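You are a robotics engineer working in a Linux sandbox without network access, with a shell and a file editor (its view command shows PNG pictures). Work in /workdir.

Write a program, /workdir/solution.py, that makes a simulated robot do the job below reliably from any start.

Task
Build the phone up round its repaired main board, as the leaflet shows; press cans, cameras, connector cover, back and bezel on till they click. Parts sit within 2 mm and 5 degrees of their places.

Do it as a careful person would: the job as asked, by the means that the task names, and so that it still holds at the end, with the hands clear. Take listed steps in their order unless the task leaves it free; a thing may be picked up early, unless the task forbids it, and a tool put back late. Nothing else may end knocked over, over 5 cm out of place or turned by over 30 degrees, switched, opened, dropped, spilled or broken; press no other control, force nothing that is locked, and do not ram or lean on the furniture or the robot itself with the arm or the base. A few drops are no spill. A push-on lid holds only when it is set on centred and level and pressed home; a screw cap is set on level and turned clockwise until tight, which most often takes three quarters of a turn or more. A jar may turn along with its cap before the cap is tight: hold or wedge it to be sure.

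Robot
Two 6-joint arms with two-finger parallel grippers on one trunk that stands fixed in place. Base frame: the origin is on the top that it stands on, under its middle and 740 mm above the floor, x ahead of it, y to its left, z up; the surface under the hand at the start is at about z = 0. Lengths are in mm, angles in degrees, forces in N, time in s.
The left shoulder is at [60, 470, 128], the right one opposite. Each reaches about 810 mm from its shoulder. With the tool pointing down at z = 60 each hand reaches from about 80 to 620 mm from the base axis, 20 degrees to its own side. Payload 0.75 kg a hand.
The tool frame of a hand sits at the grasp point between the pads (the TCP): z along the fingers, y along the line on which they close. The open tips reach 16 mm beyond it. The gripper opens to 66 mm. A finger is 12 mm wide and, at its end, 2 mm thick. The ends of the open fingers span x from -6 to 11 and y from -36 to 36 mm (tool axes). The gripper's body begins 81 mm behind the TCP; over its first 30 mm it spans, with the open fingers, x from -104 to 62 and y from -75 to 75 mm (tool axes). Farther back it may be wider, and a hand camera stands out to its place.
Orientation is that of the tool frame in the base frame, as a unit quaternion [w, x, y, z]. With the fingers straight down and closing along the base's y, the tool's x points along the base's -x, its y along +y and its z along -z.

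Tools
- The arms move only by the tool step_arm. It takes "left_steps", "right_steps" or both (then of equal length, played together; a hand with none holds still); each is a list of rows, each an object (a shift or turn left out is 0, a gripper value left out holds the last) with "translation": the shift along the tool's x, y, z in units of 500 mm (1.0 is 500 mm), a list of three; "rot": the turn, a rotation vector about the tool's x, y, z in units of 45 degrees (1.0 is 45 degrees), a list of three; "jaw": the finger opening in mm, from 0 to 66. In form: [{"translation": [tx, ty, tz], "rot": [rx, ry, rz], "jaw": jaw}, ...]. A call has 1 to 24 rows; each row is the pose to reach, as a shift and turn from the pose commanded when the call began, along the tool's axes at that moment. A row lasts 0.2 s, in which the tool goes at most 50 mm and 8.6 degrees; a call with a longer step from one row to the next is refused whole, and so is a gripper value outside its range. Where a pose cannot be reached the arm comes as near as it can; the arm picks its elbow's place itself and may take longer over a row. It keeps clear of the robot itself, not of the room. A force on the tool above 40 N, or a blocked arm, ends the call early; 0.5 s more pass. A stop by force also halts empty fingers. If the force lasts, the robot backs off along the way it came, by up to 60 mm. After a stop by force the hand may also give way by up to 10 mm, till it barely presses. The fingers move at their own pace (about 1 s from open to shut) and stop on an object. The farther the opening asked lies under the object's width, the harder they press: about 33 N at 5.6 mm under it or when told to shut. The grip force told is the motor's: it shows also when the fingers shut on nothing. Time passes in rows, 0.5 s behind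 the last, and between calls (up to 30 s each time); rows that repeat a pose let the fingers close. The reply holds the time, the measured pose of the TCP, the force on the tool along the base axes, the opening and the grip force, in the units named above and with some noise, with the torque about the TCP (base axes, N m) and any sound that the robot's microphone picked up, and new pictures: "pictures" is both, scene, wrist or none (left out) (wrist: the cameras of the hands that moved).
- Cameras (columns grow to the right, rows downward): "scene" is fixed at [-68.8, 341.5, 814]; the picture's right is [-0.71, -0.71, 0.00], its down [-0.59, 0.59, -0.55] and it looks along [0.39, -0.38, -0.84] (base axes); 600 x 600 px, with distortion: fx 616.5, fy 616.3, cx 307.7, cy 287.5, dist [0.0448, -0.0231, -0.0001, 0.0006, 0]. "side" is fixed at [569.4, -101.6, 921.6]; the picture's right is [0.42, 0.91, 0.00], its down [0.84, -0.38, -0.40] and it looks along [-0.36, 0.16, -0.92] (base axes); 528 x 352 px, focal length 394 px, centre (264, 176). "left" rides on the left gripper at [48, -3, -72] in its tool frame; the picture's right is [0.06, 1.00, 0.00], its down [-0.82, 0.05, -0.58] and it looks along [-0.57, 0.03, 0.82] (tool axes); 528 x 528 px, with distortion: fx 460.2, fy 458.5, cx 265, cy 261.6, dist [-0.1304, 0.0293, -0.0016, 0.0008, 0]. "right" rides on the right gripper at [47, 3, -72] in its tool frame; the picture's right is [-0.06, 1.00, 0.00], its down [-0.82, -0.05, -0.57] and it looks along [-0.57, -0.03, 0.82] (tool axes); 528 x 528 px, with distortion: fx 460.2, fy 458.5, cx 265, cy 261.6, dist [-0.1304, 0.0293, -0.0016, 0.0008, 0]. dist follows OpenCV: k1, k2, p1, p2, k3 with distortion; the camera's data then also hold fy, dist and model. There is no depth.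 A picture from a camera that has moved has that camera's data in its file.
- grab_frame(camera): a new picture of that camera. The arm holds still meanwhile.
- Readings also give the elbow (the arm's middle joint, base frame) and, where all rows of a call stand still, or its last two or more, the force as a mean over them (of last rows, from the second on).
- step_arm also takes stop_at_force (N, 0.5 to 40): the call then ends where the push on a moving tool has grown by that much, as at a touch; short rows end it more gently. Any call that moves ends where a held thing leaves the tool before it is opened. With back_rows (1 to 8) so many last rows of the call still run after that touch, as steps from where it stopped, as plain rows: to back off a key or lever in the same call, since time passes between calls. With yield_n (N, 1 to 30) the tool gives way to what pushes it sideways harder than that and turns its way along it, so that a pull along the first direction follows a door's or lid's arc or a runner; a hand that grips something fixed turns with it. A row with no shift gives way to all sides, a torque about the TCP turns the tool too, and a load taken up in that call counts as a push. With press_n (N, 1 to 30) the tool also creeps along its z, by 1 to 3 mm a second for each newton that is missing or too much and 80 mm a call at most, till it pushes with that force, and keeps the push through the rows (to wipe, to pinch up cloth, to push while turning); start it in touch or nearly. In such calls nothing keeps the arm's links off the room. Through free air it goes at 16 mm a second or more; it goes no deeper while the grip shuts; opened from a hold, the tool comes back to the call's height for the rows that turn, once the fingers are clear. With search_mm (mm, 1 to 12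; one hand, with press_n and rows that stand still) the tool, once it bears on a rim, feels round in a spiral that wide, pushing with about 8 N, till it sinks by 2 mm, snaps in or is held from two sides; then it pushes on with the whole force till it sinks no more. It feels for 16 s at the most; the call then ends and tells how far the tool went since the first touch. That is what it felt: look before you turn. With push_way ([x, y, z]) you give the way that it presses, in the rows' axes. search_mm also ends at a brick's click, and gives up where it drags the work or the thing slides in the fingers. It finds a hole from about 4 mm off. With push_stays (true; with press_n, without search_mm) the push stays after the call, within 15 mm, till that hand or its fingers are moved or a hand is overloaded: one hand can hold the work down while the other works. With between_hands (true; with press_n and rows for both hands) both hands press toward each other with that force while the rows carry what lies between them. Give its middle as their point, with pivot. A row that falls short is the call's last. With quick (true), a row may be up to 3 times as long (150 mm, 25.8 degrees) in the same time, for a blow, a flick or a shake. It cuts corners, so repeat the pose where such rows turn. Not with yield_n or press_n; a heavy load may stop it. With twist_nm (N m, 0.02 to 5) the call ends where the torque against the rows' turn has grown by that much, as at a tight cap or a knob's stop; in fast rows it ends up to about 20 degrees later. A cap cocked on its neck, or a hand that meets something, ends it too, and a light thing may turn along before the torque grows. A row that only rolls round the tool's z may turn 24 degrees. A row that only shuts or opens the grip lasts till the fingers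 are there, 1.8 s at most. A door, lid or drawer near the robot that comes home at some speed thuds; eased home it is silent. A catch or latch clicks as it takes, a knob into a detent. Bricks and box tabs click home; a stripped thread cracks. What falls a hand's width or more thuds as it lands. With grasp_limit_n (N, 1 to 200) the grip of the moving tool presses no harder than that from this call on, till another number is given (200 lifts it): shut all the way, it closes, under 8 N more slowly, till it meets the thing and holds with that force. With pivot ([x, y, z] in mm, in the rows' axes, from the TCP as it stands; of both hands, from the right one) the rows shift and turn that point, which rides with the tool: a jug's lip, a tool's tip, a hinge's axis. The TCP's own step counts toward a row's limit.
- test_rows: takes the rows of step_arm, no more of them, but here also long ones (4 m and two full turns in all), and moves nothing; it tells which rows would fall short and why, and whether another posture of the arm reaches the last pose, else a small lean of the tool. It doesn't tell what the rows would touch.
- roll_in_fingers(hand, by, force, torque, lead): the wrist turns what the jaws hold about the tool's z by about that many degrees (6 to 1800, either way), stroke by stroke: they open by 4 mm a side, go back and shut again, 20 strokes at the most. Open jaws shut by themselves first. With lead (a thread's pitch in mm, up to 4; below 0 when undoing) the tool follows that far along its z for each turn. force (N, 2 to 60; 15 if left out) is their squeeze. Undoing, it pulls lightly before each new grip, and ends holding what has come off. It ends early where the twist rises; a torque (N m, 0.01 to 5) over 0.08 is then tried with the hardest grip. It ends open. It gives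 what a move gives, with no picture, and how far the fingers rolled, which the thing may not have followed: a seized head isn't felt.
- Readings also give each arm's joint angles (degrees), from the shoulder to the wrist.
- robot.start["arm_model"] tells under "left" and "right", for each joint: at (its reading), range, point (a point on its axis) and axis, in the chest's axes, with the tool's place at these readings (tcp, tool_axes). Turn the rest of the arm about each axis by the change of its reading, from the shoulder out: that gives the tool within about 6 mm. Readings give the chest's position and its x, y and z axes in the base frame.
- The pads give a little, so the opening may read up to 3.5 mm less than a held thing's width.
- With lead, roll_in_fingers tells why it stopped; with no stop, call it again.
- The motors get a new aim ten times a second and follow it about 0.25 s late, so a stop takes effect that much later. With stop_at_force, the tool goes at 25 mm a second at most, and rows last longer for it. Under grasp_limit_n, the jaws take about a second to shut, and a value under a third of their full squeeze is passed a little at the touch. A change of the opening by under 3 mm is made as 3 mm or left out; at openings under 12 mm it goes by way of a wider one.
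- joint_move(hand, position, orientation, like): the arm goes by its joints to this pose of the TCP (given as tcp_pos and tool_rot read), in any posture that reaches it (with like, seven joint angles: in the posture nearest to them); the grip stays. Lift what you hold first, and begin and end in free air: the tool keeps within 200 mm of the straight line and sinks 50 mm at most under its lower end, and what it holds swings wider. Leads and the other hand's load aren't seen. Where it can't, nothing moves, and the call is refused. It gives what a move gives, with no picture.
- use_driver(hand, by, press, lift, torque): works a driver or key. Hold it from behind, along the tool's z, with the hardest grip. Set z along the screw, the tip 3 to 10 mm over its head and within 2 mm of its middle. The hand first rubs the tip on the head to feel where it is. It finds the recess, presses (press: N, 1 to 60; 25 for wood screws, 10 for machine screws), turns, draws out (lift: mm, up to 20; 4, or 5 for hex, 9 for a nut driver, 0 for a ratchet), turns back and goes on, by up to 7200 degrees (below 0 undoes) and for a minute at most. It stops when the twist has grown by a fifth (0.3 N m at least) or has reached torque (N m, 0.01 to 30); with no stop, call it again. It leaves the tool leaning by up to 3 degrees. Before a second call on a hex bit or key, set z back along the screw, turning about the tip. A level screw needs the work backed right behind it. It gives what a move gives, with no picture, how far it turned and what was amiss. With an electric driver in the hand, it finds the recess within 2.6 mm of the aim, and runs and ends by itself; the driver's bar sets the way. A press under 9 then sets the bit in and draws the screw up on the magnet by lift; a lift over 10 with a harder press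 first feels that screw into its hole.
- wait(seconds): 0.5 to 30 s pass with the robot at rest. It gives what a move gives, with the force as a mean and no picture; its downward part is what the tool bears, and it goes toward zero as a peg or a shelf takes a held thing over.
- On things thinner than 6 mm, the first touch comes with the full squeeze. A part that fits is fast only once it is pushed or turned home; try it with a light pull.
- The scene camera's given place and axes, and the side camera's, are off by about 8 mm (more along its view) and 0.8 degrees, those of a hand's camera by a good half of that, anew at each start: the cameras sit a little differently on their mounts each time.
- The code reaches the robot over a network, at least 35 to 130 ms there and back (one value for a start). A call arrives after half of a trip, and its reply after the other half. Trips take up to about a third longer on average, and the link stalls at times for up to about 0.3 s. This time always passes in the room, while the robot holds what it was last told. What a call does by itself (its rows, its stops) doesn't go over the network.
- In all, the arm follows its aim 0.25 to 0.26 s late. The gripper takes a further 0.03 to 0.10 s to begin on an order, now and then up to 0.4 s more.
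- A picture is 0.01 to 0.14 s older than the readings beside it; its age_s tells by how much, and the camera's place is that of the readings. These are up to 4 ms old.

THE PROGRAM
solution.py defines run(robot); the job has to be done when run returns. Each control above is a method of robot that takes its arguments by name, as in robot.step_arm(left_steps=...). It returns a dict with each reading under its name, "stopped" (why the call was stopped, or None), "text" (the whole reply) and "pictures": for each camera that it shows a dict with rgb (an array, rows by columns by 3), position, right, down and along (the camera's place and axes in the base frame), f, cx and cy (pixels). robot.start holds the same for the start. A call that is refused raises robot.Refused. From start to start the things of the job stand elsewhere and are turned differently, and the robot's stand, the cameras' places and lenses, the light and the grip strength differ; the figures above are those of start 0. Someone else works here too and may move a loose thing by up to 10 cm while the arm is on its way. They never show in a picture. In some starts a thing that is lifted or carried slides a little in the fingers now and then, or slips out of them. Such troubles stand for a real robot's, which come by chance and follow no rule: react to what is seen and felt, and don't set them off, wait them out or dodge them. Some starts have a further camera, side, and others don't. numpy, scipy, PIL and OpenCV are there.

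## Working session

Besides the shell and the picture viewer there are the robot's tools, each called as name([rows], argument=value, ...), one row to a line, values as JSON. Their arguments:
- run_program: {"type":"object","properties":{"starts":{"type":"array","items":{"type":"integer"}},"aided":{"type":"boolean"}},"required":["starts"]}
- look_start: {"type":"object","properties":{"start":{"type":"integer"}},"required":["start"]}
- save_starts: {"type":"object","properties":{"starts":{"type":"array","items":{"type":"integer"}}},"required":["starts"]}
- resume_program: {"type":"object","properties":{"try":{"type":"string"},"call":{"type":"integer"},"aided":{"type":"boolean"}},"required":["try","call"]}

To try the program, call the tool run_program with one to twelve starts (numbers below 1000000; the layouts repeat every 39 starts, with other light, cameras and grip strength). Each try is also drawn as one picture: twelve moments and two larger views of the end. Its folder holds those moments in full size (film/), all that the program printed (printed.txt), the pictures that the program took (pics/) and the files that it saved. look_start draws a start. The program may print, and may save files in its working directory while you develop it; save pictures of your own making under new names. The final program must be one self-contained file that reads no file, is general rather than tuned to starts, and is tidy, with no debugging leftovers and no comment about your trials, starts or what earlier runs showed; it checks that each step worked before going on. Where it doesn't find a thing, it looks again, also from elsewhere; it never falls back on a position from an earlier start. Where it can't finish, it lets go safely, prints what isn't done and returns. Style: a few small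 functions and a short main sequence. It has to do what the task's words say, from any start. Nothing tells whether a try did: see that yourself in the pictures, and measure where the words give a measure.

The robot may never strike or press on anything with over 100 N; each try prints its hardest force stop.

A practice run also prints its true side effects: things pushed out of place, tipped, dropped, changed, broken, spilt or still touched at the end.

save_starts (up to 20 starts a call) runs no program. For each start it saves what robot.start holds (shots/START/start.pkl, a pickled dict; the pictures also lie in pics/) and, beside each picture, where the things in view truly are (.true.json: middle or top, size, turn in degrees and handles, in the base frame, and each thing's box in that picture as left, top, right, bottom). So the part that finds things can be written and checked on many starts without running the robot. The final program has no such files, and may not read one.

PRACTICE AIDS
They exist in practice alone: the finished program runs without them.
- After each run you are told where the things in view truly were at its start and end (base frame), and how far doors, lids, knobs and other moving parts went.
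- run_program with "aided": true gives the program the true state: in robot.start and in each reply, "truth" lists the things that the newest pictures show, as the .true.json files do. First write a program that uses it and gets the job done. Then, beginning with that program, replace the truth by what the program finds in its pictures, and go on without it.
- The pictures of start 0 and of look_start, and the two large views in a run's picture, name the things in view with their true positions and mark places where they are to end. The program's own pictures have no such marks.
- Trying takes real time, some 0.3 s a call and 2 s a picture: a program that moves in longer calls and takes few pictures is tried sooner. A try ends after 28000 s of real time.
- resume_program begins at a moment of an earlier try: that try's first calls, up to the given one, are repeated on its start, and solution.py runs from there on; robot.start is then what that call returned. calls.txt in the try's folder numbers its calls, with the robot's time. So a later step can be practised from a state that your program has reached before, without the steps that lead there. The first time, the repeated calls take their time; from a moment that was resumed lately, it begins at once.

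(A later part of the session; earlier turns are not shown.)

```bash
cd /workdir && cat src/35_models.py src/40_kin.py src/50_arm.py
```

```text
# ---------------------------------------------------------------- the kit (mm; y runs to the phone's top)

TABLE, MAT, PINK, WHITE = (90, 115, 95), (200, 195, 180), (185, 112, 122), (232, 230, 222)
STEEL, SHINY, TIN, FLOOR = (140, 140, 142), (185, 183, 178), (140, 140, 135), (92, 96, 100)
DARK, BLACK, GREY, LENS = (42, 42, 42), (22, 22, 22), (80, 80, 82), (30, 35, 65)
BLUE, NAVY, TEAL, CYAN = (45, 60, 175), (35, 58, 90), (40, 80, 88), (50, 138, 143)
GOLD, ORANGE, RED, GREEN = (190, 140, 40), (205, 125, 40), (200, 45, 50), (85, 130, 95)
METALS = STEEL, SHINY, TIN, GOLD
GLEAMS = 1, 1.35, 1.8  # how much brighter metal may look, where it mirrors the light
BOTH = (-1, 1)


def box(w, h, top, colour, x=0, y=0, r=0):
    return x, y, w, h, r, top, colour


def disc(d, top, colour, x=0, y=0):
    return x, y, d, d, d / 2, top, colour


JIG = Body(0, [
    box(111.7, 195.7, 8, STEEL, r=8), box(51, 128, 22, BLACK),
    *[disc(7.2, 9.8, SHINY, 46 * u, 86 * v) for u in BOTH for v in BOTH],
    *[box(7, 13.5, 24.7, BLUE, 36.2 * u, y, .8) for u in BOTH for y in (62, -12)],
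    *[box(35.5, 9.2, 26.2, BLUE, 0, 79.2 * v, .8) for v in BOTH]])
FRAME = Body(22.5, [
    box(63.5, 147.3, 31.4, TEAL, r=5.4), box(57.5, 141.3, 25.1, FLOOR, r=3.3),
    *[box(21.8, 9, 27.3, DARK, 18 * u, 66.2) for u in BOTH], box(57.5, 1.5, 27.3, DARK, y=61.9),
    *[box(57.5, 1.5, top, DARK, y=y) for y, top in ((20.8, 30.3), (-33.7, 30.2), (-50.5, 27.3))],
    *[box(1.4, 54.5, 30.3, DARK, 28.2 * u, -6.45) for u in BOTH], box(1.5, 20, 27.3, DARK, -5.25, -60.7),
    disc(14.3, 26.4, DARK, -17, -42.1), disc(10.5, 25.1, FLOOR, -17, -42.1),
    box(22.6, 15.3, 27.7, SHINY, 16.3, -42.2)])
SHAPES = {
    "main board": [
        box(56.7, 38, 1.5, NAVY, r=2), box(7.1, 11.2, 4.7, GREY, 21.5, 12.5, .5),
        box(15, 15, 1.9, SHINY, -19, 8.9), box(13.2, 13.2, 1.6, NAVY, -19, 8.9),
        box(12.5, 12.5, 1.9, SHINY, -19, -8.1), box(10.7, 10.7, 1.6, NAVY, -19, -8.1),
        box(6.4, 2.2, 1.8, GOLD, -19, 8.9), box(5.1, 2.2, 1.8, GOLD, -19, -8.1),
        box(17.9, 20, 2.1, SHINY, 1, 5), box(15.6, 17.6, 2, DARK, 1, 5),
        box(9.9, 11.9, 2.1, SHINY, 20, -4), box(7.6, 9.6, 2, DARK, 20, -4),
        box(17.8, 4.9, 2.1, GOLD, 1, -13.5), box(15.6, 2.6, 2, DARK, 1, -13.5)],
    "large can": [box(19.9, 22, 2.4, TIN), *[disc(1, 2.4, DARK, 5 * u, 6 * v) for u in BOTH for v in BOTH]],
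    "small can": [box(11.8, 14, 2.4, TIN), disc(1, 2.4, DARK)],
    "large camera": [box(12.4, 12.4, 3.6, DARK), box(12.2, 12.2, 3.8, TIN), disc(9.4, 4.1, DARK)],
    "small camera": [box(10, 10, 3.3, DARK), box(9.8, 9.8, 3.5, GOLD), disc(7.5, 3.9, DARK)],
    "connector cover": [box(20, 6.9, 2.2, ORANGE)],
    "coin motor": [disc(9.7, 3.5, TIN), disc(7.1, 3.6, RED)],
    "earpiece": [box(12.7, 6.8, 3.8, SHINY), box(9.5, 3.5, 3.9, DARK)],
    "charging board": [box(32.5, 18.7, .9, GREEN, r=2.2), box(8.5, 6.8, 3.5, SHINY, -11, -5.2, 1),
                       box(11.1, 4, 1.2, DARK, 7, 4.1)],
    "loudspeaker": [box(21.9, 18.5, 4.7, DARK, r=2.8), box(15.1, 11.2, 4.9, TIN), box(11, 7, 5, GREY)],
    "battery": [box(53, 51.5, 4.1, WHITE, r=1.5), box(52.7, 7.7, 4.1, GOLD, y=21.6)],
    "coil plate": [box(53.7, 51.8, .7, DARK, r=1), disc(43.6, .9, ORANGE), disc(19.7, .9, DARK)],
    "SIM carrier": [box(23.2, 13, 1.4, TIN, -1, r=2), box(12.4, 9, 1.5, WHITE, -1), box(7.9, 6.3, 1.5, GOLD, -1.6),
                    box(2.4, 14.9, 2.2, TEAL, 11.3)],
    "back": [box(60.3, 144.4, 1, CYAN, r=5), disc(8.8, 1, DARK, -19, 50.3), disc(7, 1, DARK, -19, 33.3)],
    "bezel": [box(16.8, 32.9, 2.1, BLACK, r=2.6), disc(12.2, 2.4, TIN, y=8.5), disc(9.7, 2.4, LENS, y=8.5),
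              disc(9, 2.4, TIN, y=-8.5), disc(6.5, 2.4, LENS, y=-8.5)]}
# Per hand: the width of its mat, and for each part its place on the mat and the size of its rest.
RESTS = {
    "left": (169.9, {
        "main board": (-35, -85, 41, 18), "earpiece": (48, 35, 7.8, 15.8), "coin motor": (45, -85, 15.9, 6.8),
        "loudspeaker": (-40, 90, 27.9, 9.9), "charging board": (30, 90, 39.9, 9.9),
        "large can": (-45, -20, 27.9, 10.8), "small can": (0, -20, 19.8, 7.9),
        "connector cover": (48, -20, 8.8, 15.8), "large camera": (-45, 35, 17.8, 7.8),
        "small camera": (0, 35, 15.8, 6.8)}),
    "right": (189.9, {
        "back": (45, -30, 30, 100), "battery": (-50, -80, 31, 31), "coil plate": (-50, 0, 31, 31),
        "SIM carrier": (-62, 85, 14.8, 21.8), "bezel": (10, 90, 8.9, 39.8)})}
REST_TOP = 13
MATS = {side: Body(0, [box(width, 249.9, 5, MAT, r=6.3),
                       *[box(w, h, REST_TOP, PINK, x, y, .5) for x, y, w, h in rests.values()]])
        for side, (width, rests) in RESTS.items()}
BODIES = {name: Body(0, shapes) for name, shapes in SHAPES.items()}


# ---------------------------------------------------------------- the arms

UPPER_ARM, FOREARM, HAND, CRANK = 305.9, 300, 199.8, 11.3
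WIDE = 66.
SIGN = {"left": -1, "right": 1}
FLANGE = turn("y", 90)
DOWN = turn("y", 180)
LOWEST, HIGHEST = np.array([-170, -60, 21, -170, 8, -170]), np.array([170, 68, 165, 170, 123, 170])
STIFFNESS = np.array([250, 265, 227, 80, 80, 40])  # N m a radian
OFFSETS = [(.2, .2, 1.2), (.2, .7, .2), (.2, 1.5, .2), (3, .2, .2), (.2, 2.5, .2), (.2, .2, 3)]


def links(side, q):
    s = SIGN[side]
    return [pose((60, -470 * s, 128), turn("z", s * q[0])), pose(rot=turn("y", q[1] + CRANK - 90)),
            pose((UPPER_ARM, 0, 0), turn("y", q[2] - CRANK)), pose((FOREARM, 0, 0), turn("x", s * q[3])),
            pose(rot=turn("y", q[4])), pose((HAND, 0, 0), turn("x", s * q[5]) @ FLANGE)]


def forward(side, q):
    return np.linalg.multi_dot(links(side, q))


def backward(side, T):
    """The joint angles for a pose of the tool."""
    s = SIGN[side]
    wrist = carry(T, (0, 0, -HAND)) - (60, -470 * s, 128)
    span = min(norm(wrist), UPPER_ARM + FOREARM - .01)
    heading, bend, up = np.degrees([
        np.arctan2(wrist[1], wrist[0]),
        np.arccos((span ** 2 - UPPER_ARM ** 2 - FOREARM ** 2) / (2 * UPPER_ARM * FOREARM)),
        np.arcsin(unit(wrist)[2]) + np.arccos((UPPER_ARM ** 2 + span ** 2 - FOREARM ** 2) / (2 * UPPER_ARM * span))])
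    hand = (turn("z", heading) @ turn("y", bend - up)).T @ T[:3, :3] @ FLANGE.T
    a, b, c = Rotation.from_matrix(hand).as_euler("XYX", degrees=True)
    return np.array([s * heading, 90 - CRANK - up, bend + CRANK, s * a, b, s * c])



def sag(q):
    """How far the arm's weight bends each joint."""
    upper, fore = np.sin(np.radians([q[1] + CRANK, q[1] + q[2]]))
    return np.array([0, 1.13 * upper + .8 * fore, .33 * fore, 0, .08, 0])


def band(q):
    """How far each joint's friction lets it trail its aim."""
    return np.array([.14, .45 + .45 * sag(q)[1], .33, .17, .28, .16])


# A finger's outline near its tip, from the middle of the tip's edge: far side, tip, near side.
FINGER = np.array([[(-5.9, .2, -2.4), (-24.5, 5.4, -53)], [(3.4, 0, 0), (-3.4, -.1, 0)],
                   [(9.6, 12.25, -23.85), (5.3, 2.5, -1.9)]])
FINGER_HULL = np.array([(-5.6, -.6, .6), (5.5, -.6, .6), (5.5, 2.2, .6), (-30, 6, -64), (15.5, 23, -48),
                        (-30, 70, -64), (15.5, 70, -48)])
TIPS = pose((3, 0, 17.3))
FINE, IDLE = [0, 2, 4], [1, 3, 5]
PARKED = backward("left", pose((250, 380, 217), DOWN))


class Arm:
    """Moves the fingertips to true poses, by a model of the arm that the pictures keep correcting."""

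    def __init__(self, robot, world, side):
        self.robot, self.world, self.side = robot, world, side
        self.shoulder = links(side, np.zeros(6))[0][:2, 3]
        self.joints = [f"{side} joint {k}" for k in range(6)]
        self.tool, self.tips, self.camera = f"{side} tool", f"{side} tips", f"{side} camera"
        world.put(side, None, np.eye(4), (2, 2, 2, .3, .3, .3))
        for joint, parent, offset in zip(self.joints, [side] + self.joints, OFFSETS):
            world.put(joint, parent, np.eye(4), (1, 1, 1, *offset))
        self.q, self.clicks = None, 0
        self.held = 0  # the opening at which the fingers last took a part
        self.take(robot.start)
        self.aim, self.ordered, self.jaw = self.q, self.order(self.q), self.opening
        view = View(robot.start["pictures"][side])
        world.put(self.camera, self.tool, inv(forward(side, self.q)) @ view.given, (3.3, 3.3, 6, .4, .4, .4))
        world.put(self.tips, self.tool, TIPS, (1, .3, 1.5, .1, .2, .1))
        self.see_fingers(view)

    def note(self, tool):
        """Note a reading of the tool's pose."""
        q = backward(self.side, tool)
        moved, self.q = np.zeros(6) if self.q is None else np.abs(q - self.q), q
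        for joint, link, offset, way in zip(self.joints, links(self.side, q), OFFSETS, moved):
            self.world.nominal[joint] = link
            self.world.loosen(joint, np.r_[0, 0, 0, np.greater(offset, .2) * .008 * way ** .5])
        self.world.put(self.tool, self.joints[-1], np.eye(4), (.1, .1, .1, .05, .05, .05))

    def take(self, reply):
        turned = Rotation.from_quat(reply[self.side + "_tool_rot"], scalar_first=True).as_matrix()
        self.note(pose(reply[self.side + "_tcp_pos"], turned))
        self.reply, self.opening = reply, reply[self.side + "_opening"]
        for sound in re.findall("snap|click|pop", " ".join(re.findall("heard.*", reply.get("text", "")))):
            self.clicks += -1 if sound == "pop" else 1

    def picture(self):
        self.play([self.aim], pictures="wrist")
        return View(self.reply["pictures"][self.side])

    def see(self):
        """A picture from this hand, with the fingers blanked out."""
        view = self.picture()
        for hull in self.both(FINGER_HULL):
            uv = view.pixels(carry(self.world.at(self.tips, self.camera), hull))
            cv2.fillConvexPoly(view.clear, cv2.convexHull(uv.astype(np.int32)), 0)
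        return view

    def both(self, points, opening=None):
        """Points of one finger, for both fingers."""
        moved = points + (0, (self.opening if opening is None else opening) / 2, 0)
        return np.array([moved, moved * (1, -1, 1)])

    def see_fingers(self, view):
        """Learn where the fingers are before the camera. Tells whether they stood out from the ground well enough."""
        T = self.world.at(self.tips, self.camera)
        one, other = carry(T, self.both(FINGER))
        start, end = np.r_[one, other[:, ::-1]].transpose(1, 0, 2)
        points = np.linspace(start, end, 14).reshape(-1, 3)
        aside = view.aside(points, np.tile(end - start, (14, 1)))
        fit = Edges(view, T, points, aside, np.full(points.shape, 40.)).fit(T, self.world.doubt(self.tips, self.camera))
        if fit.share > .72:
            self.world.correct(self.tips, self.camera, fit)
        return fit.share > .72

    def reached(self, q):
        """Where the tips truly are at these joint readings."""
        T = self.world.at(self.side)
        for joint, link in zip(self.joints, links(self.side, q)):
            T = T @ link @ self.world.error[joint]
        return T @ self.world.at(self.tips, self.joints[-1])

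    def angles(self, goal):
        """The joint readings at which the tips truly have this pose, or None if it is out of reach."""
        q = plain = backward(self.side, goal @ inv(TIPS))
        for _ in range(4):
            q = q + plain - backward(self.side, self.reached(q) @ inv(TIPS))
        good = (q > LOWEST).all() and (q < HIGHEST).all() and norm((self.reached(q) - goal)[:3, 3]) < .3
        return q if good else None

    def order(self, aim):
        """The pose to command for the joints to rest at these angles."""
        return forward(self.side, aim - sag(aim))

    def arrive(self, aim, reply):
        self.take(reply)
        self.aim = self.q if reply["stopped"] else aim
        self.ordered = self.order(self.aim)
        if reply["stopped"]:
            raise Trouble(reply["stopped"].split(";")[0])

    def swing(self, aim):
        """Go to these joint angles through free air; this also fixes the pose from which later rows count."""
        T = self.order(aim)
        self.arrive(aim, self.robot.joint_move(
            hand=self.side, position=list(T[:3, 3]), like=list(np.insert(aim, 2, 0)),
            orientation=list(Rotation.from_matrix(T[:3, :3]).as_quat(scalar_first=True))))

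    def play(self, stations, pace=20, **options):
        """Aim the joints at each set of angles in turn, in rows of at most pace mm."""
        path, jaw = [], float(min(self.jaw, WIDE))
        for start, end in zip([self.aim] + stations, stations):
            way = gap(forward(self.side, start), forward(self.side, end))
            path += list(np.linspace(start, end, int(max(norm(way[:3]) / pace, norm(way[3:]) / 7)) + 2)[1:])
        for aims in (path[k:k + 24] for k in range(0, len(path), 24)):
            steps = [untwist(inv(self.ordered) @ self.order(q)) for q in aims]
            rows = [{"translation": list(v[:3] / 500), "rot": list(v[3:] / 45), "jaw": jaw} for v in steps]
            self.arrive(aims[-1], self.robot.step_arm(**{self.side + "_steps": rows}, **options))

    def must_reach(self, goal):
        q = self.angles(goal)
        if q is None:
            raise Trouble(f"the {self.side} hand cannot reach there")
        return q

    def lead(self, way, gain=6):
        """How far beyond its goal each joint is aimed, to get there against its friction."""
        return np.clip(gain * way, -.9 * band(self.q), .9 * band(self.q))

    def go(self, *goals, pace=10):
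        """Move the tips in straight lines through these poses; they stop within a few millimetres of the last."""
        here, q, stations = self.world.at(self.tips), self.q, []
        for goal in goals:
            way = gap(here, goal)
            count = int(max(norm(way[:3]), 2 * norm(way[3:])) / 35) + 1
            for k in range(1, count + 1):
                before, q = q, self.must_reach(shifted(here, way * k / count))
                lead = self.lead((q - before) * count)
                stations += [before + lead, q + lead] if k == 1 else [q + lead]
            here = goal
        self.play(stations + [stations[-1], q], pace)

    def settle(self, goal, across=.25, height=.4, spin=.4, point=(0, 0, 0)):
        """Ease the tips, or a point they carry, to a pose close by. A fixed commanded orientation keeps the wrist quiet."""
        def missing():
            return carry(goal, point) - carry(self.world.at(self.tips), point)

        def near(slack):
            return norm(missing()[:2]) < across * slack and abs(missing()[2]) < height * slack

        for _ in range(6):
            if norm(missing()) < 3 and abs(gap(self.world.at(self.tips), goal)[5]) < spin:
                break
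            self.go(goal, pace=5)
        rest, lever, even = self.aim, self.lever(), np.eye(6)[:, FINE]
        turns = lever[3:] @ (np.eye(6) - sag_slope(self.q))
        even[IDLE] = -solve(turns[:, IDLE], turns[:, FINE])
        for k in range(20):
            blocked = (np.abs(rest - self.q) > band(self.q) + .45)[FINE].any()
            if blocked or near(1 + max(k - 8, 0) / 6):
                break
            miss = missing()
            miss[2] -= np.clip(miss[2], -height / 2, height / 2)
            need = np.zeros(6)
            need[FINE] = solve(lever[:3, FINE], miss)
            rest = self.slack(rest + even @ (.6 * need[FINE]))
            self.play([self.slack(rest + even @ self.lead(need, 3)[FINE])] * 2)
        self.aim = (rest + self.q) / 2 if blocked else rest

    def slack(self, aim):
        """This aim, with the shoulder's kept within its friction, as it would break loose with a jerk."""
        return np.r_[aim[0], np.clip(aim[1], *self.q[1] + np.array([-.6, .8]) * band(self.q)[1]), aim[2:]]

    def push(self, q, force):
        """Bend the joints so that the tips, which touch something at these readings, push on it with this force."""
        bend = np.degrees(force @ np.degrees(self.lever()[:3]) / 1000 / STIFFNESS)
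        self.play([q + bend + self.lead(bend, 1)] * 2, 3)

    def rub(self, way):
        """Creep this way with the tips, bearing lightly on what lies under them."""
        q, start = self.q, self.world.at(self.tips)
        joints = np.eye(6)[:, FINE] @ inv(self.lever()[:3, FINE])
        moved, along, length = np.zeros(6), unit(way), norm(way)
        for ahead in np.arange(0, length + 8, 1.3):
            aside = moved[:2] - along * (moved[:2] @ along)
            self.push(q + joints @ np.r_[ahead * along - aside, moved[2]], np.array([0, 0, -5]))
            moved = gap(start, self.world.at(self.tips))
            if moved[:2] @ along > length:
                break

    def roll(self, yaw):
        """Turn the tips about the vertical by the last joint alone."""
        need = np.eye(6)[5] * yaw / self.lever()[5, 5]
        self.play([np.r_[self.aim[:5], (self.q + need + self.lead(need))[5]]] * 2)

    def withdraw(self):
        """Rise clear of the work, whatever came before."""
        here = self.world.at(self.tips)
        inward = unit(self.shoulder - here[:2, 3])
        clear = flat(*inward * 15, max(80 - here[2, 3], 0)) @ here
        self.play([self.q + backward(self.side, goal @ inv(TIPS)) - backward(self.side, here @ inv(TIPS))
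                   for goal in (flat(z=min(20, (clear - here)[2, 3])) @ here, clear)], 8)
        self.swing(self.aim)

    def park(self):
        if self.aim is not PARKED:
            self.withdraw()
            self.swing(PARKED)

    def lever(self):
        """How a degree of each joint moves the tips."""
        here = self.reached(self.q)
        return np.stack([gap(here, self.reached(self.q + e / 100)) * 100 for e in np.eye(6)], 1)

    def grip(self, jaw, rows=3, **options):
        self.jaw = jaw
        self.play([self.aim] * rows, **options)


def sag_slope(q):
    return np.stack([sag(q + e) - sag(q) for e in np.eye(6)], 1)


def gap(here, there):
    """The shift and the turn from one pose to another, in the base's axes."""
    return np.r_[(there - here)[:3, 3], untwist(there @ inv(here))[3:]]


def shifted(here, way):
    """The pose that lies this gap away."""
    return pose(here[:3, 3] + way[:3], twist(way)[:3, :3] @ here[:3, :3])
```

```bash
cd /workdir && cat src/60_bench.py src/65_find.py
```

```text
# ---------------------------------------------------------------- the bench

SEEN = .45  # the share of a thing's edges that must meet the picture
# The middle of the stretch of table that is searched for each, at the height of what shows of it.
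BASES = {"jig": (300, 0, 22), "left mat": (300, 200, 10), "right mat": (300, -200, 10)}
# Spreads of a pose: along x, y and z, then about them.
ROUGH = 40, 40, .3, .05, .05, 10
LAID = .7, .7, .1, .3, .3, 1.5
STIRRED = .2, .2, 0, 0, 0, .2


def facing(yaw, pitch=0):
    """Fingers down, turned about the vertical and leaning about the line on which they close."""
    return turn("z", yaw) @ turn("y", pitch) @ DOWN


class Bench:
    """The arms and all that is known of the things before them."""

    def __init__(self, robot):
        self.robot, self.world, self.bodies = robot, World(), {}
        self.arms = {side: Arm(robot, self.world, side) for side in SIGN}
        self.arm, self.view = self.arms["left"], None  # the one at work, and its newest picture
        self.fast = set()  # the parts that have been pushed home
        self.tried = []  # the unusual grips that have been used
        self.add("jig", JIG, None, np.eye(4), np.zeros(6))
        self.add("frame", FRAME, "jig", np.eye(4), (.4, .4, .1, .1, .1, .3))
        for side, (_, rests) in RESTS.items():
            self.add(side + " mat", MATS[side], None, np.eye(4), np.zeros(6))
            for name, rest in rests.items():
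                self.add(name, BODIES[name], side + " mat", flat(*rest[:2], REST_TOP), LAID)

    def add(self, name, body, parent, T, spread):
        self.bodies[name] = body
        self.world.put(name, parent, T, spread)

    def use(self, arm):
        """Work with this arm from now on, with the other out of its way."""
        if arm is not self.arm:
            self.arm.park()
        self.arm = arm
        return arm

    def nearest(self, point):
        return min(self.arms.values(), key=lambda arm: norm(arm.shoulder - point[:2]))

    def under(self, name):
        """The things on which this one rests, from the bottom up, and itself."""
        return [other for other, _ in self.world.chain(name)[1:]]

    def sunk(self, points, but):
        """How deep each point lies in the things on the bench, apart from one."""
        depth = -points[:, 2]
        for name in self.bodies.keys() - self.upon(but):
            body, local = self.bodies[name], carry(inv(self.world.at(name)), points)
            depth = np.maximum(depth, body.tops[body.at(local[:, :2])] - local[:, 2])
        return depth

    def upon(self, name):
        """This thing and all that it carries."""
        return [other for other in self.bodies if name in dict(self.world.chain(other))]

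    def fit(self, name, T=None, doubt=None):
        """Fit a thing to the newest picture, by default from where it is thought to be."""
        camera = self.arm.camera
        scene = {other: (body, self.world.at(other, camera)) for other, body in self.bodies.items()}
        if T is None:
            T, doubt = scene[name][1], self.world.doubt(name, camera)
        scene.update({other: (self.bodies[other], T @ self.world.at(other, name)) for other in self.upon(name)})
        fits = [self.view.edges(self.bodies[name], T, scene.values(), gleam).fit(T, doubt) for gleam in GLEAMS]
        return max(fits, key=lambda fit: np.nan_to_num(fit.share))

    def refit(self, name, rough, spread):
        """Fit a thing from a rough pose in the base frame."""
        first = self.fit(name, inv(self.world.at(self.arm.camera)) @ rough, np.diag(np.square(spread)))
        return self.fit(name, first.pose, np.diag(np.square(spread) / 16))

    def look(self, *names):
        """Correct the poses of these things by a new picture. Tells which of them were seen, and how well."""
        self.view, seen = self.arm.see(), {}
        for name in names:
            fit = self.fit(name)
            if self.world.parent[name] == self.arm.tips and fit.share < .8:
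                fit = self.follow_slide(name, fit)
            if fit.share > SEEN:
                self.world.correct(name, self.arm.camera, fit)
                seen[name] = fit.share
        return seen

    def check(self, name, spread):
        """Make sure that a thing lies where it is thought to, within about this spread."""
        for below in self.under(name)[1:-1]:
            self.world.loosen(below, STIRRED)
        self.world.loosen(name, spread)
        if name not in self.look(*self.under(name)):
            raise Trouble(f"the {name} is not where it should be")

    def follow_slide(self, name, fit):
        """A held part may have slid down between the fingers."""
        camera, slide = self.arm.camera, np.array([.2, .2, 1.5, 2, 2, .5])
        slid = self.fit(name, self.world.at(name, camera), self.world.doubt(name, camera) + np.diag(slide ** 2))
        if slid.share > max(fit.share + .15, SEEN) and slid.move[2] < -.6:
            self.world.loosen(name, slide)
            return slid
        return fit

    def pattern(self, name):
        return plan_of([(self.bodies[other], self.world.at(other, name)) for other in self.upon(name)])

    def overlook(self):
        """Rough places of the jig and the mats, from the scene camera; an arm may hide one in either picture."""
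        views = [View(reply["pictures"]["scene"]) for reply in (self.robot.start, self.robot.grab_frame(camera="scene"))]
        for name, middle in BASES.items():
            found = best_of(find for view in views for find in view.spot(view.given, self.pattern(name), middle, 220))
            self.world.put(name, None, level(found), ROUGH)

    def vantages(self, point, distance):
        """Turn the camera on a point, from one side after another."""
        for yaw in np.array([55, 18, 88]) * SIGN[self.arm.side]:
            for pitch in 10, 0, -10, -20, -30:
                rot = facing(yaw, pitch)
                q = self.arm.angles(pose(point - rot @ (np.array([-.33, 0, .94]) * distance - (-45, 0, 89)), rot))
                if q is not None and q[2] > 42:
                    self.arm.swing(q)
                    yield
                    break

    def recognise(self, name, middle):
        """The best fit of the jig or a mat round a point in a new picture, if there is any."""
        self.view = self.arm.see()
        finds = ranked(self.view.spot(self.world.at(self.arm.camera), self.pattern(name), middle, 120))[:3]
        fits = [(score, self.refit(name, level(found), (5, 5, 10, 3, 3, 3))) for score, found in finds]
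        return best_of([(0, None), *((score + fit.share, fit) for score, fit in fits if fit.share > SEEN)])

    def survey(self, name):
        """Find the jig or a mat with the hand's camera: round its rough place, else in its stretch of table."""
        world, camera = self.world, self.arm.camera
        for middle in carry(world.at(name), (0, 0, BASES[name][2])), np.array(BASES[name]):
            for _ in self.vantages(middle, 260):
                if fit := self.recognise(name, middle):
                    miss = untwist(inv(fit.pose) @ world.at(name, camera))
                    if miss @ solve(world.doubt(name, camera) + np.eye(6), miss) > 16:
                        world.put(name, None, level(world.at(camera) @ fit.pose), ROUGH)
                    return world.correct(name, camera, fit)
        raise Trouble(f"the {name} was not found")

    def recheck(self, name):
        """Search for the jig or a mat if it no longer shows in its place, though a fallen part may just hide it."""
        if not any(self.look(name) for _ in self.vantages(self.world.at(name)[:3, 3], 260)):
            with suppress(Trouble):
                self.survey(name)

    def get_to_know(self):
        """Find everything, and learn how each arm truly stands to it."""
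        for arm in self.arms.values():
            arm.swing(PARKED)
        self.overlook()
        for side in "right", "left":
            arm = self.use(self.arms[side])
            self.survey(side + " mat")
            arm.grip(30)
            if not any(arm.see_fingers(arm.picture()) for _ in self.vantages(self.world.at(side + " mat")[:3, 3], 260)):
                raise Trouble("the fingers were not made out")
            arm.grip(WIDE)
            self.survey("jig")
            self.check("frame", STIRRED)


# ---------------------------------------------------------------- looking for a part that has got away

SURE = .58  # the share of its edges that must meet the picture


def grain(plan):
    """How strong the edge at each cell is and which way it runs, whichever of its sides is the lighter."""
    dx, dy = (cv2.Sobel(np.sqrt(plan), -1, *axis) / 8 for axis in ((1, 0), (0, 1)))
    return np.dstack([(dx * dx - dy * dy).sum(2), (2 * dx * dy).sum(2)]) / (dx * dx + dy * dy + .07).sum(2)[..., None]


def lookalikes(view, camera, body, middle, last):
    """Flat poses round a point at which the picture has a body's edges and colours, each with its likeness.

    Of turns that look alike, the one nearest to its last pose wins."""
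    cell = np.clip(body.half.min() / 12, .55, 2)
    size = fft.next_fast_len(int((220 + 2 * norm(body.half)) / cell), True)
    grid = lattice(np.full(2, size), cell) + np.float32(middle)
    stamp = lattice(np.full(2, 2 * int(norm(body.half) / cell) + 1), cell)
    uv = view.pixels(carry(inv(camera), grid))
    plan = view.sample(uv, cell)

    def spectrum(*layers):
        return fft.rfft2(np.float32(np.dstack(layers)).transpose(2, 0, 1), (size, size))
    picture = spectrum(grain(plan) * view.shows(uv)[..., None], tints(plan), np.square(tints(plan)).sum(2))
    likeness = []
    for yaw in range(0, 360, 6):
        shape = body.at(carry(flat(yaw=-yaw), stamp)[..., :2])
        painted = cv2.GaussianBlur(np.float32(np.where(shape[..., None], body.colours[shape], TABLE)), (0, 0), .8)
        lines, colours, area = grain(painted), tints(painted), (shape[..., None] > 0) / (shape > 0).sum()
        both = picture * spectrum(lines / norm(lines, axis=2).sum(), -2 * colours * area, area).conj()
        unlike = fft.irfft2(both[2:].sum(0), (size, size)) + (np.square(colours) * area).sum()
        likeness.append(fft.irfft2(both[:2].sum(0), (size, size)) - .5 * np.sqrt(unlike.clip(0))
                        + .05 * np.cos(np.radians(yaw - yaw_of(last))))
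    likeness = np.float32(likeness)[:, :-len(stamp), :-len(stamp)]
    best, grid = likeness.max(0), grid[len(stamp) // 2:, len(stamp) // 2:]
    return [(best[i, j], flat(*grid[i, j], 6 * likeness[:, i, j].argmax()))
            for i, j in np.argwhere(best == cv2.dilate(best, np.ones((13, 13))))]


def resting(bench, name, T):
    """The pose in which a part, at this place and turn, lies on what is under it."""
    body = BODIES[name]
    foot = lattice(((2 * body.half - 3) / 1.3 + 1).astype(int), 1.3).reshape(-1, 3)
    foot = foot[body.at(foot[:, :2]) > 0]
    a, b, z = linprog((0, 0, 1), -(foot + (0, 0, 1)), -bench.sunk(carry(level(T), foot), name),
                      bounds=[(-.8, .8), (-.8, .8), (0, None)]).x
    return level(T) @ pose((0, 0, z), Rotation.align_vectors([(-a, -b, 1)], [(0, 0, 1)])[0].as_matrix())


def lying(T):
    """The spread of a fallen part's pose; a slanting one is less sure."""
    slant = min(tilt_of(T), 10)
    return 1.5 + slant / 5, 1.5 + slant / 5, .5 + slant / 5, 2 + slant / 2, 2 + slant / 2, 5


def sightings(bench, name, middle, last):
    """Poses, best first, at which the newest picture may show a part lying round a point."""
    body, camera, scored = BODIES[name], bench.world.at(bench.arm.camera), []
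    finds = [find for height in (8, 28) for find in lookalikes(bench.view, camera, body, (*middle[:2], height), last)]
    for likeness, T in ranked(finds)[:8]:
        ray = (T - camera)[:3, 3]
        for _ in range(3):
            T = flat(*ray * (resting(bench, name, T)[2, 3] + body.tops[1] - T[2, 3]) / ray[2]) @ T
        T = resting(bench, name, T)
        fit = bench.refit(name, T, lying(T))
        if fit.share > SURE:
            scored.append((fit.share + likeness, camera @ fit.pose))
    return [T for _, T in ranked(scored)]


def confirm(bench, part, T):
    """Whether closer looks from two sides bear out that a part lies at this pose; if so, it is noted there."""
    world, name, votes = bench.world, part.name, 0
    ground = min(("frame", "left mat", "right mat"), key=lambda other: norm((world.at(other) - T)[:2, 3]))
    world.put(name, ground, inv(world.at(ground)) @ T, lying(T))
    for _ in bench.vantages(T[:3, 3], 135 + part.body.half.max()):
        votes += 1 if bench.look(*bench.under(name)).get(name, 0) > part.sure else -1
        if abs(votes) == 2:
            break
    rest = resting(bench, name, world.at(name))
    if tilt_of(rest) < 1 and norm(gap(world.at(name), rest)[2:5] / (1.5, 4, 4)) < 1:
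        world.put(name, ground, inv(world.at(ground)) @ rest, LAID)
    return votes > 0


def find(bench, part):
    """Look for a part where it was last known, then round there, then all over the bench."""
    world, last = bench.world, bench.world.at(part.name)
    bench.use(bench.nearest(last[:3, 3]))
    if world.parent[part.name] and confirm(bench, part, last):
        return
    for T in last, *(world.at(base) for base in sorted(BASES, key=lambda base: norm(world.at(base) - last))):
        bench.use(bench.nearest(T[:3, 3]))
        for _ in bench.vantages((*T[:2, 3], 8), 210):
            bench.look(*BASES)
            if any(confirm(bench, part, seen) for seen in sightings(bench, part.name, T[:3, 3], last)[:2]):
                return
    raise Hopeless(f"the {part.name} was not found")
```

```bash
cd /workdir && cat src/70_parts.py src/80_main.py
```

```text
# ---------------------------------------------------------------- choosing a grip


@dataclass
class Part:
    name: str
    host: str
    seat: tuple  # where its underside belongs on the host
    across: bool = False  # the fingers close along its x, else along its y
    clicks: bool = False
    slides: bool = False  # it goes in from the side
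    proud: float = 1.3  # how far a corner may stand above the seat
    askew: float = 3.5  # how far it may be turned there
    hold: tuple = (0, 0)
    depth: float = 4  # how far below its top the fingers reach
    squeeze: float = 10
    sure: float = SURE  # more, if something else on the bench looks much like it

    @property
    def side(self):
        return "left" if self.name in RESTS["left"][1] else "right"

    @property
    def body(self):
        return BODIES[self.name]

    @property
    def yaw(self):
        """How the hand is usually turned on it."""
        return 90 if self.across else 90 + 90 * SIGN[self.side]

    @property
    def home(self):
        return self.host, pose(self.seat)

    @property
    def rest(self):
        return self.side + " mat", flat(*RESTS[self.side][1][self.name][:2], REST_TOP)


@dataclass
class Clip(Part):
    """A part that is pressed on, which also centres it."""
    clicks: bool = True
    proud: float = 3
    askew: float = 6


PARTS = [
    Part("main board", "frame", (0, 41.3, 25.1)),
    Clip("large can", "main board", (1, 5, 1.5)),
    Clip("small can", "main board", (20, -4, 1.5)),
    Clip("large camera", "main board", (-19, 8.9, 1.6)),
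    Clip("small camera", "main board", (-19, -8.1, 1.6)),
    Clip("connector cover", "main board", (1, -13.5, 1.5), across=True),
    Part("coin motor", "frame", (-17, -42.1, 25.1)),
    Part("earpiece", "frame", (0, 66.8, 25.1), across=True, hold=(0, -1)),
    Part("charging board", "frame", (12.1, -61, 25.1)),
    Part("loudspeaker", "frame", (-17.4, -61, 25.1)),
    Part("battery", "frame", (0, -6.4, 25.1), depth=6, squeeze=25),
    Part("coil plate", "battery", (0, 0, 4.1), depth=7.5, proud=.55),
    Part("SIM carrier", "frame", (19.3, -42.2, 25.1), slides=True, hold=(14.3, 0), depth=5, sure=.7),
    Clip("back", "frame", (0, 0, 31.2), across=True, depth=7.5, askew=.8, sure=.68),
    Clip("bezel", "back", (-19, 41.8, 1), across=True)]
FINGER_SKIN = np.array([(x, y, -h) for h in (0, .7, 1.5, 3, 5, 8, 13, 20, 30)
                        for x in np.linspace(-5.3 - .37 * h, 5.2 + .2 * h, 12)
                        for y in np.linspace(.1 * h - .2, 1.9 + .445 * h, 4)])
PALM = np.array([(x, y, -98) for x in (-107, 60) for y in (-75, 75)])


def above(T, height):
    return flat(z=height) @ T


def grip_on(body, hold, depth, yaw, lean):
    """The tips' pose on a body, with the middle of what they touch at the hold."""
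    rot = facing(yaw, -lean)
    downhill = rot[:, 0] * (-1 if rot[2, 0] > 0 else 1)
    touch = min(10, depth / (1e-6 - downhill[2]))
    return pose((*(hold - downhill[:2] * (5 - touch / 2)), body.tops[1] - depth - 5 * downhill[2]), rot)


def width_in(body, grip):
    """How wide the body is where the fingers close on it."""
    points = carry(inv(grip), body.points)
    return np.ptp(points[np.abs(points[:, 0]) < 6.5, 1])


def headroom(bench, arm, part, tips, openings):
    """How far this pose of the tips must be raised for the hand to clear all but the part."""
    skin = np.vstack([PALM, *(finger for opening in openings for finger in arm.both(FINGER_SKIN, opening))])
    return bench.sunk(carry(tips, skin), part.name).max()


def reaches(arm, elbow, *goals):
    """Whether the tips can go to these poses and rise from them, with the elbow bent by so much and the wrist free."""
    postures = (arm.angles(above(T, height)) for T in goals for height in (0, 30))
    return all(q is not None and q[2] > elbow and abs(q[5]) < HIGHEST[5] - 8 for q in postures)


def try_grip(bench, arm, part, goal, hold, yaw, least):
    """The most upright grip of this kind that takes the part to a goal, and the depth that it lacks for want of room."""
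    here, there = bench.world.at(part.name), bench.world.at(goal[0]) @ goal[1]
    for lean in range(least, 45, 4):
        grip = grip_on(part.body, hold, part.depth, yaw, lean)
        width = width_in(part.body, grip)
        if width < WIDE - 4 and reaches(arm, 50 - lean / 2, here @ grip, there @ grip):
            lack = max(headroom(bench, arm, part, here @ grip, (width, width + 3, min(width + 6, WIDE))), 0)
            return above(grip, lack), lack
    return None, np.inf


def choose_grip(bench, part):
    """An arm, a grip and where to take the part: its seat if that can be done, else its rest."""
    grip, lack = try_grip(bench, bench.arms[part.side], part, part.home, part.hold, part.yaw, 20 * part.slides)
    if lack < .3:
        return bench.arms[part.side], grip, part.home
    choices, goals = [], [part.rest] if part.slides else [part.home, part.rest]
    for arm, goal, turned, aside in product(bench.arms.values(), goals, (0, 180, 90, 270), (0, -.4, .4, -.75, .75)):
        hold = aside * (part.body.half - 1) * turn("z", part.yaw + turned)[:2, 0]
        grip, lack = try_grip(bench, arm, part, goal, hold, part.yaw + turned, 0)
        depth, kind = part.depth - lack, (part.name, turned % 180, *hold.round())
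        if depth > .5:
            fall = headroom(bench, arm, part, bench.world.at(goal[0]) @ goal[1] @ grip, [width_in(part.body, grip) + 2])
            cost = max(fall - depth, -3) / 3 + (180 - tilt_of(grip)) / 40 + 2 * (goal[0] != part.host) + turned / 900
            choices.append((min(depth, 3) - 2 * aside ** 2 - cost - bench.tried.count(kind) / 2, (kind, arm, grip, goal)))
    if not choices:
        raise Trouble(f"the {part.name} cannot be gripped where it lies")
    kind, *choice = best_of(choices)
    bench.tried.append(kind)
    return choice


# ---------------------------------------------------------------- picking, placing and pressing

CRUISE = 44
WALL, NOSE = 31.75, -12.6  # the frame's side with the SIM slot, and the carrier's inner end
# The way of the SIM carrier into its slot: how far out from its seat, and how far above it.
SLOT_WAY = (28, 1), (26.5, .8), (25.3, .7), (23.8, .6), (22.2, .2), (20.4, .1), (18.4, .1), (16.4, .1)


def travel(arm, goal):
    """Up, across and down to a pose; the hand turns the way that its wrist allows."""
    up, over = (above(T, max(CRUISE - T[2, 3], 0)) for T in (arm.world.at(arm.tips), goal))
    halfway = pose((up + over)[:3, 3] / 2, arm.reached((arm.q + arm.must_reach(over)) / 2)[:3, :3])
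    arm.go(up, halfway, over, goal, pace=20)


def rise(arm, height):
    arm.go(above(arm.world.at(arm.tips), height), pace=8)


def pick(bench, part, grip):
    world, arm, name = bench.world, bench.arm, part.name
    width = width_in(part.body, grip)

    def goal(height=0):
        return world.at(name) @ above(grip, height)
    arm.jaw = spread = width + (10 if headroom(bench, arm, part, goal(), (width + 8, width + 10)) < 0 else 6)
    travel(arm, goal(30))
    bench.check(name, (1.5, 1.5, 0, 0, 0, 2.5))
    arm.go(goal(11))
    bench.check(name, (.4, .4, 0, 0, 0, 1))
    arm.settle(goal(part.depth + 1), .7, 1, 1)
    for _ in range(3):
        arm.settle(goal(), .6, .4, 1)
        bench.check(name, (.3, .3, 0, 0, 0, .7))
        arm.settle(goal(), .4, .25, 1)
        if pinch(bench, part, grip):
            arm.held = arm.opening
            return world.move(name, arm.tips, (.1, .1, .1, .5, .5, .3))
        arm.grip(spread)
    raise Trouble(f"the {name} was not gripped")


def pinch(bench, part, grip):
    """Shut the fingers on a part, which centres it between them. Tells whether they hold it as meant."""
    world, arm, name = bench.world, bench.arm, part.name
    before, closing = world.at(arm.tips, name), np.abs(grip[:2, 1])
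    arm.grip(0, 6, grasp_limit_n=part.squeeze)
    jolt, miss = (gap(T, world.at(arm.tips, name))[:3] for T in (before, grip))
    good = abs(miss[2]) < 1.2 and norm(miss[:2]) < 1.5 and abs(arm.opening - width_in(part.body, grip)) < 2.2
    world.loosen(name, (*(closing + .15 + np.abs(jolt[:2])), .05, .3, .3, 1.5))
    if good:
        world.correct(name, arm.tips, Fit(inv(grip), 1, None, np.diag([*100 * closing, 0, 0, 0, 4]), np.zeros(6)))
    bench.look(*bench.under(name))
    return good


def place(bench, part, host, seat):
    """Let the part go just above its seat, as low as the fingers have room for."""
    world, arm, name = bench.world, bench.arm, part.name
    ground, openings = bench.under(host), arm.opening + np.array([.3, 3.3])

    def goal(height):
        seated = world.at(host) @ seat @ world.at(arm.tips, name)
        return above(seated, max(headroom(bench, arm, part, seated, openings) + .5, 1.2) + height)
    travel(arm, goal(16))
    for below in ground[1:]:
        world.loosen(below, STIRRED)
    if not bench.look(*ground, name).keys() & ground and host == part.host:
        raise Trouble(f"the {host} is not where it should be")
    arm.go(goal(7))
    for height, across, within in (1, .6, 1), (0, .25, .4), (0, .25, .4):
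        bench.look(*ground, name)
        arm.settle(goal(height), across, within)
    let_go(bench, part, host, seat)


def let_go(bench, part, host, seat):
    arm = bench.arm
    arm.grip(arm.opening + 3.3)
    bench.world.put(part.name, host, seat, np.zeros(6))
    rise(arm, 25)
    arm.grip(WIDE)
    bench.check(part.name, (1, 1, .7, 1.5, 1.5, 2.5))


def square(bench, part):
    """Turn a plate on its seat without lifting it, as the fingers catch only the top of its edges there."""
    arm = bench.use(bench.arms[part.side])
    grip, _ = try_grip(bench, arm, part, part.home, part.hold, part.yaw, 0)
    if grip is None:
        raise Trouble(f"the {part.name} is out of reach")
    pick(bench, part, grip)
    for _ in range(2):
        arm.roll(-offset(bench.world, part)[5])
    let_go(bench, part, *part.home)


def poke(arm, point):
    """The pose of the shut tips on this point: flat on it, unless the arm would be at full stretch."""
    out = point[:2] - arm.shoulder
    for lean in range(0, 41, 2):
        rot = facing(np.degrees(np.arctan2(out[1], out[0])), -lean)
        touch = pose(point - min(1 + .75 * lean, 4) * rot[:, 0], rot)
        if reaches(arm, 42 - 10 * (lean > 2), touch):
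            break
    return touch


@contextmanager
def tips_on(bench, part, spread):
    """Bring the shut tips down on the part's middle; afterwards rise, and note a click or see where the part lies."""
    world, name = bench.world, part.name
    arm = bench.use(bench.nearest(world.at(name)[:3, 3]))

    def touch(height):
        return above(poke(arm, carry(world.at(name), (0, 0, part.body.tops.max()))), height)
    arm.jaw, heard = WIDE, arm.clicks
    travel(arm, touch(22))
    bench.check(name, STIRRED)
    arm.go(touch(12))
    bench.look(*bench.under(name))
    arm.grip(0, 6)
    arm.settle(touch(3), .7, 1, 2)
    arm.settle(touch(.7), .4, .4, 2)
    try:
        yield arm
        arm.push(arm.q, np.zeros(3))
        arm.go(touch(25), pace=8)
    finally:
        if arm.clicks > heard and part.clicks:
            bench.fast.add(name)
            world.put(name, *part.home, STIRRED)
    arm.grip(WIDE)
    if name not in bench.fast:
        bench.check(name, spread)


def press(bench, part):
    """Push on the part, harder and harder, till it clicks."""
    with tips_on(bench, part, (.7, .7, .5, 1.5, 1.5, 1.5)) as arm:
        q, heard = arm.q, arm.clicks
        for force in range(4, 33, 4):
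            arm.push(q, np.array([0, 0, -force]))
            if arm.clicks > heard or norm(arm.reply[arm.side + "_force"]) > 33:
                break


def drag(bench, part):
    """Slide a plate that lies too low to be gripped to its seat, and downhill; the seat stops it."""
    world, name = bench.world, part.name
    with tips_on(bench, part, (2.5, 2.5, 1, 2, 2, 2.5)) as arm:
        way = gap(world.at(name), world.at(part.host) @ pose(part.seat))[:2] + 50 * world.at(name)[:2, 2]
        arm.rub(way + 2 * unit(way))
        world.put(name, part.host, flat(*part.seat, offset(world, part)[5]), np.zeros(6))


def slide_in(bench, part):
    """Feed the SIM carrier into its slot, till it stays there by itself."""
    world, arm, name = bench.world, bench.arm, part.name
    dipped = twist(np.array([0, 0, 0, -1.2, -5, 0]))  # only its inner end may touch, or it would tip the frame

    def goal(out, up):
        return (world.at("frame") @ flat(out, 0, up) @ pose(part.seat) @ flat(NOSE) @ dipped @ flat(-NOSE)
                @ world.at(arm.tips, name))
    travel(arm, goal(35, 20))
    world.loosen("frame", STIRRED)
    bench.look("jig", "frame", name)
    arm.go(goal(31, 4))
    bench.look("jig", "frame", name)
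    try:
        for out, up in SLOT_WAY:
            arm.settle(goal(out, up), .4, .3, .8 if out > 26 else 9, carry(world.at(name, arm.tips), (NOSE, 0, 0)))
            world.loosen(name, (.05, .05, .1, .1, .5, .1))
            world.loosen("frame", np.multiply((.1, .1, .05, .05, .05, .1), out < 25))
            if len(bench.look("jig", "frame", name).keys() - {"jig"}) < 2 or offset(world, part)[0] > out + 2.5:
                raise Trouble("it does not go into its slot")
    except Trouble:
        if offset(world, part)[0] > 19:  # farther in, it can be let go and pushed on
            arm.go(shifted(world.at(arm.tips), np.r_[14 * world.at("frame")[:3, 0], 0, 0, 0]), pace=4)
            raise
    arm.grip(arm.opening + 7.5)
    world.move(name, "frame", np.zeros(6))
    arm.go(shifted(world.at(arm.tips), np.r_[12 * world.at("frame")[:3, 0], 0, 0, 0]))
    bench.check(name, (1, .3, 1.5, 1.5, 7, 1))


def push_in(bench, part):
    """Push the SIM carrier home by shutting the fingers astride the frame's side; they move truer than the arm."""
    world, arm, name = bench.world, bench.use(bench.arms[part.side]), part.name
    line = pose((WALL, part.seat[1], 25.7), turn("y", 8))  # the outer tip's way: it rises, as the carrier's end must
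    start = offset(world, part)[0]

    def astride(height):
        return above(world.at("frame") @ line @ pose((max(start, 14) + 3 - WIDE / 2, 0, 0), facing(90)), height)

    def middle():
        return (inv(line) @ world.at(arm.tips, "frame"))[0, 3]

    def check():
        bench.check("frame" if hidden(world, part) else name, (.6, .3, .4, .5, 1.5, .7))
    arm.jaw = WIDE
    travel(arm, astride(20))
    check()
    arm.go(astride(8))
    for height in 4, 0, 0:
        bench.look("jig", "frame")
        arm.settle(astride(height), .4, .3, 1)
    for out in min(start, 7), .3:
        arm.grip(2 * (out - middle()), 5)
        world.put(name, "frame", flat(out) @ pose(part.seat), STIRRED)
        check()
    if middle() + arm.opening / 2 < 1.3:
        bench.fast.add(name)
    arm.grip(WIDE)
    rise(arm, 20)


# ---------------------------------------------------------------- the job


def offset(world, part):
    """How far the part is from its seat."""
    return untwist(inv(pose(part.seat)) @ world.at(part.name, part.host))


def seated(world, part):
    """Whether the part lies in its place, or so that a push will take it there."""
    off = offset(world, part)
    if part.slides:
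        return (np.abs(off) < (20, 2, 2, 10, 10, 10)).all()
    proud = off[2] + np.abs(twist(off)[2, :2]) @ (part.body.half - 1)
    return norm(off[:2]) < 1.6 and proud < part.proud and abs(off[5]) < part.askew


def flush(world, part):
    """Whether the part is a thin plate that lies flat on the phone, near its seat."""
    off = offset(world, part)
    return part.body.tops.max() < 1.2 and off[2] > -.8 and (np.abs(off) < (15, 15, 4, 6, 6, 12)).all()


def hidden(world, part):
    """Whether the part is so far in its slot that it no longer shows."""
    return part.slides and seated(world, part) and offset(world, part)[0] < 5


def done(bench, part):
    return part.name in bench.fast if part.clicks or part.slides else seated(bench.world, part)


def fetch(bench, part):
    """Pick the part up and bring it to its seat, or first to its rest for a better grip."""
    arm, grip, (host, seat) = choose_grip(bench, part)
    ground = bench.under(part.name)
    bench.use(arm)
    pick(bench, part, grip)
    rise(arm, 28)
    bench.look(*ground)
    if part.slides and host == part.host:
        slide_in(bench, part)
    else:
        place(bench, part, host, seat)


def next_step(bench, part, taken):
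    """The first step that suits the part's place, unless it has just failed three times running."""
    world = bench.world
    if part.slides:
        return push_in if seated(world, part) else fetch
    steps = {press: seated(world, part),
             square: flush(world, part) and part.clicks and norm(offset(world, part)[:2]) < 3,
             drag: flush(world, part)}
    return next((step for step, suits in steps.items() if suits and taken[-3:] != [step] * 3), fetch)


def free_hand(bench, part):
    """Get clear of the work, and lay the part down if the hand still has it."""
    world, arm, name = bench.world, bench.arm, part.name
    taken, last = world.parent[name] == arm.tips, world.at(name)
    if not taken and arm.opening > 3:
        arm.grip(arm.opening + 4)
    arm.withdraw()
    if taken and arm.opening < arm.held - 4:
        world.put(name, None, last, np.zeros(6))
    elif taken:
        host, seat = part.rest if arm.side == part.side else part.home
        world.loosen(name, (.5, .5, 1, 3, 3, 2))
        bench.recheck(bench.under(host)[0])
        place(bench, part, host, seat)
    arm.grip(WIDE)


def recover(bench, part):
    """Free the hand and see anew where things are."""
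    free_hand(bench, part)
    bench.recheck("jig")
    bench.world.loosen("frame", (.7, .7, 0, 0, 0, .7))
    for _ in bench.vantages(bench.world.at("frame")[:3, 3] + (0, 0, 25), 190):
        if "frame" not in bench.look("jig", "frame") and part.name != "back":  # which may lie on it and hide it
            bench.world.loosen("frame", (2, 2, 2, 1.5, 1.5, 2))
    if part.name not in bench.fast and not hidden(bench.world, part):
        bench.use(bench.arms[part.side])
        bench.recheck(part.side + " mat")
        find(bench, part)


def install(bench, part):
    taken, astray = [], False
    for _ in range(16):
        try:
            if astray:
                recover(bench, part)
            astray = False
            if not done(bench, part):
                taken.append(next_step(bench, part, taken))
                taken[-1](bench, part)
            if done(bench, part):
                return
        except (Trouble, bench.robot.Refused) as trouble:
            print(f"{part.name}: {trouble}")
            astray = True
    free_hand(bench, part)
    raise Hopeless(f"the {part.name} would not go in")


def run(robot):
    bench, todo = Bench(robot), list(PARTS)
    try:
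        bench.get_to_know()
        while todo:
            install(bench, todo[0])
            todo.pop(0)
        print("The phone is built up.")
    except (Trouble, Hopeless, robot.Refused) as reason:
        print(f"Not done, as {reason}:", ", ".join(part.name for part in todo))
    with suppress(Trouble, robot.Refused):
        bench.arm.park()
```

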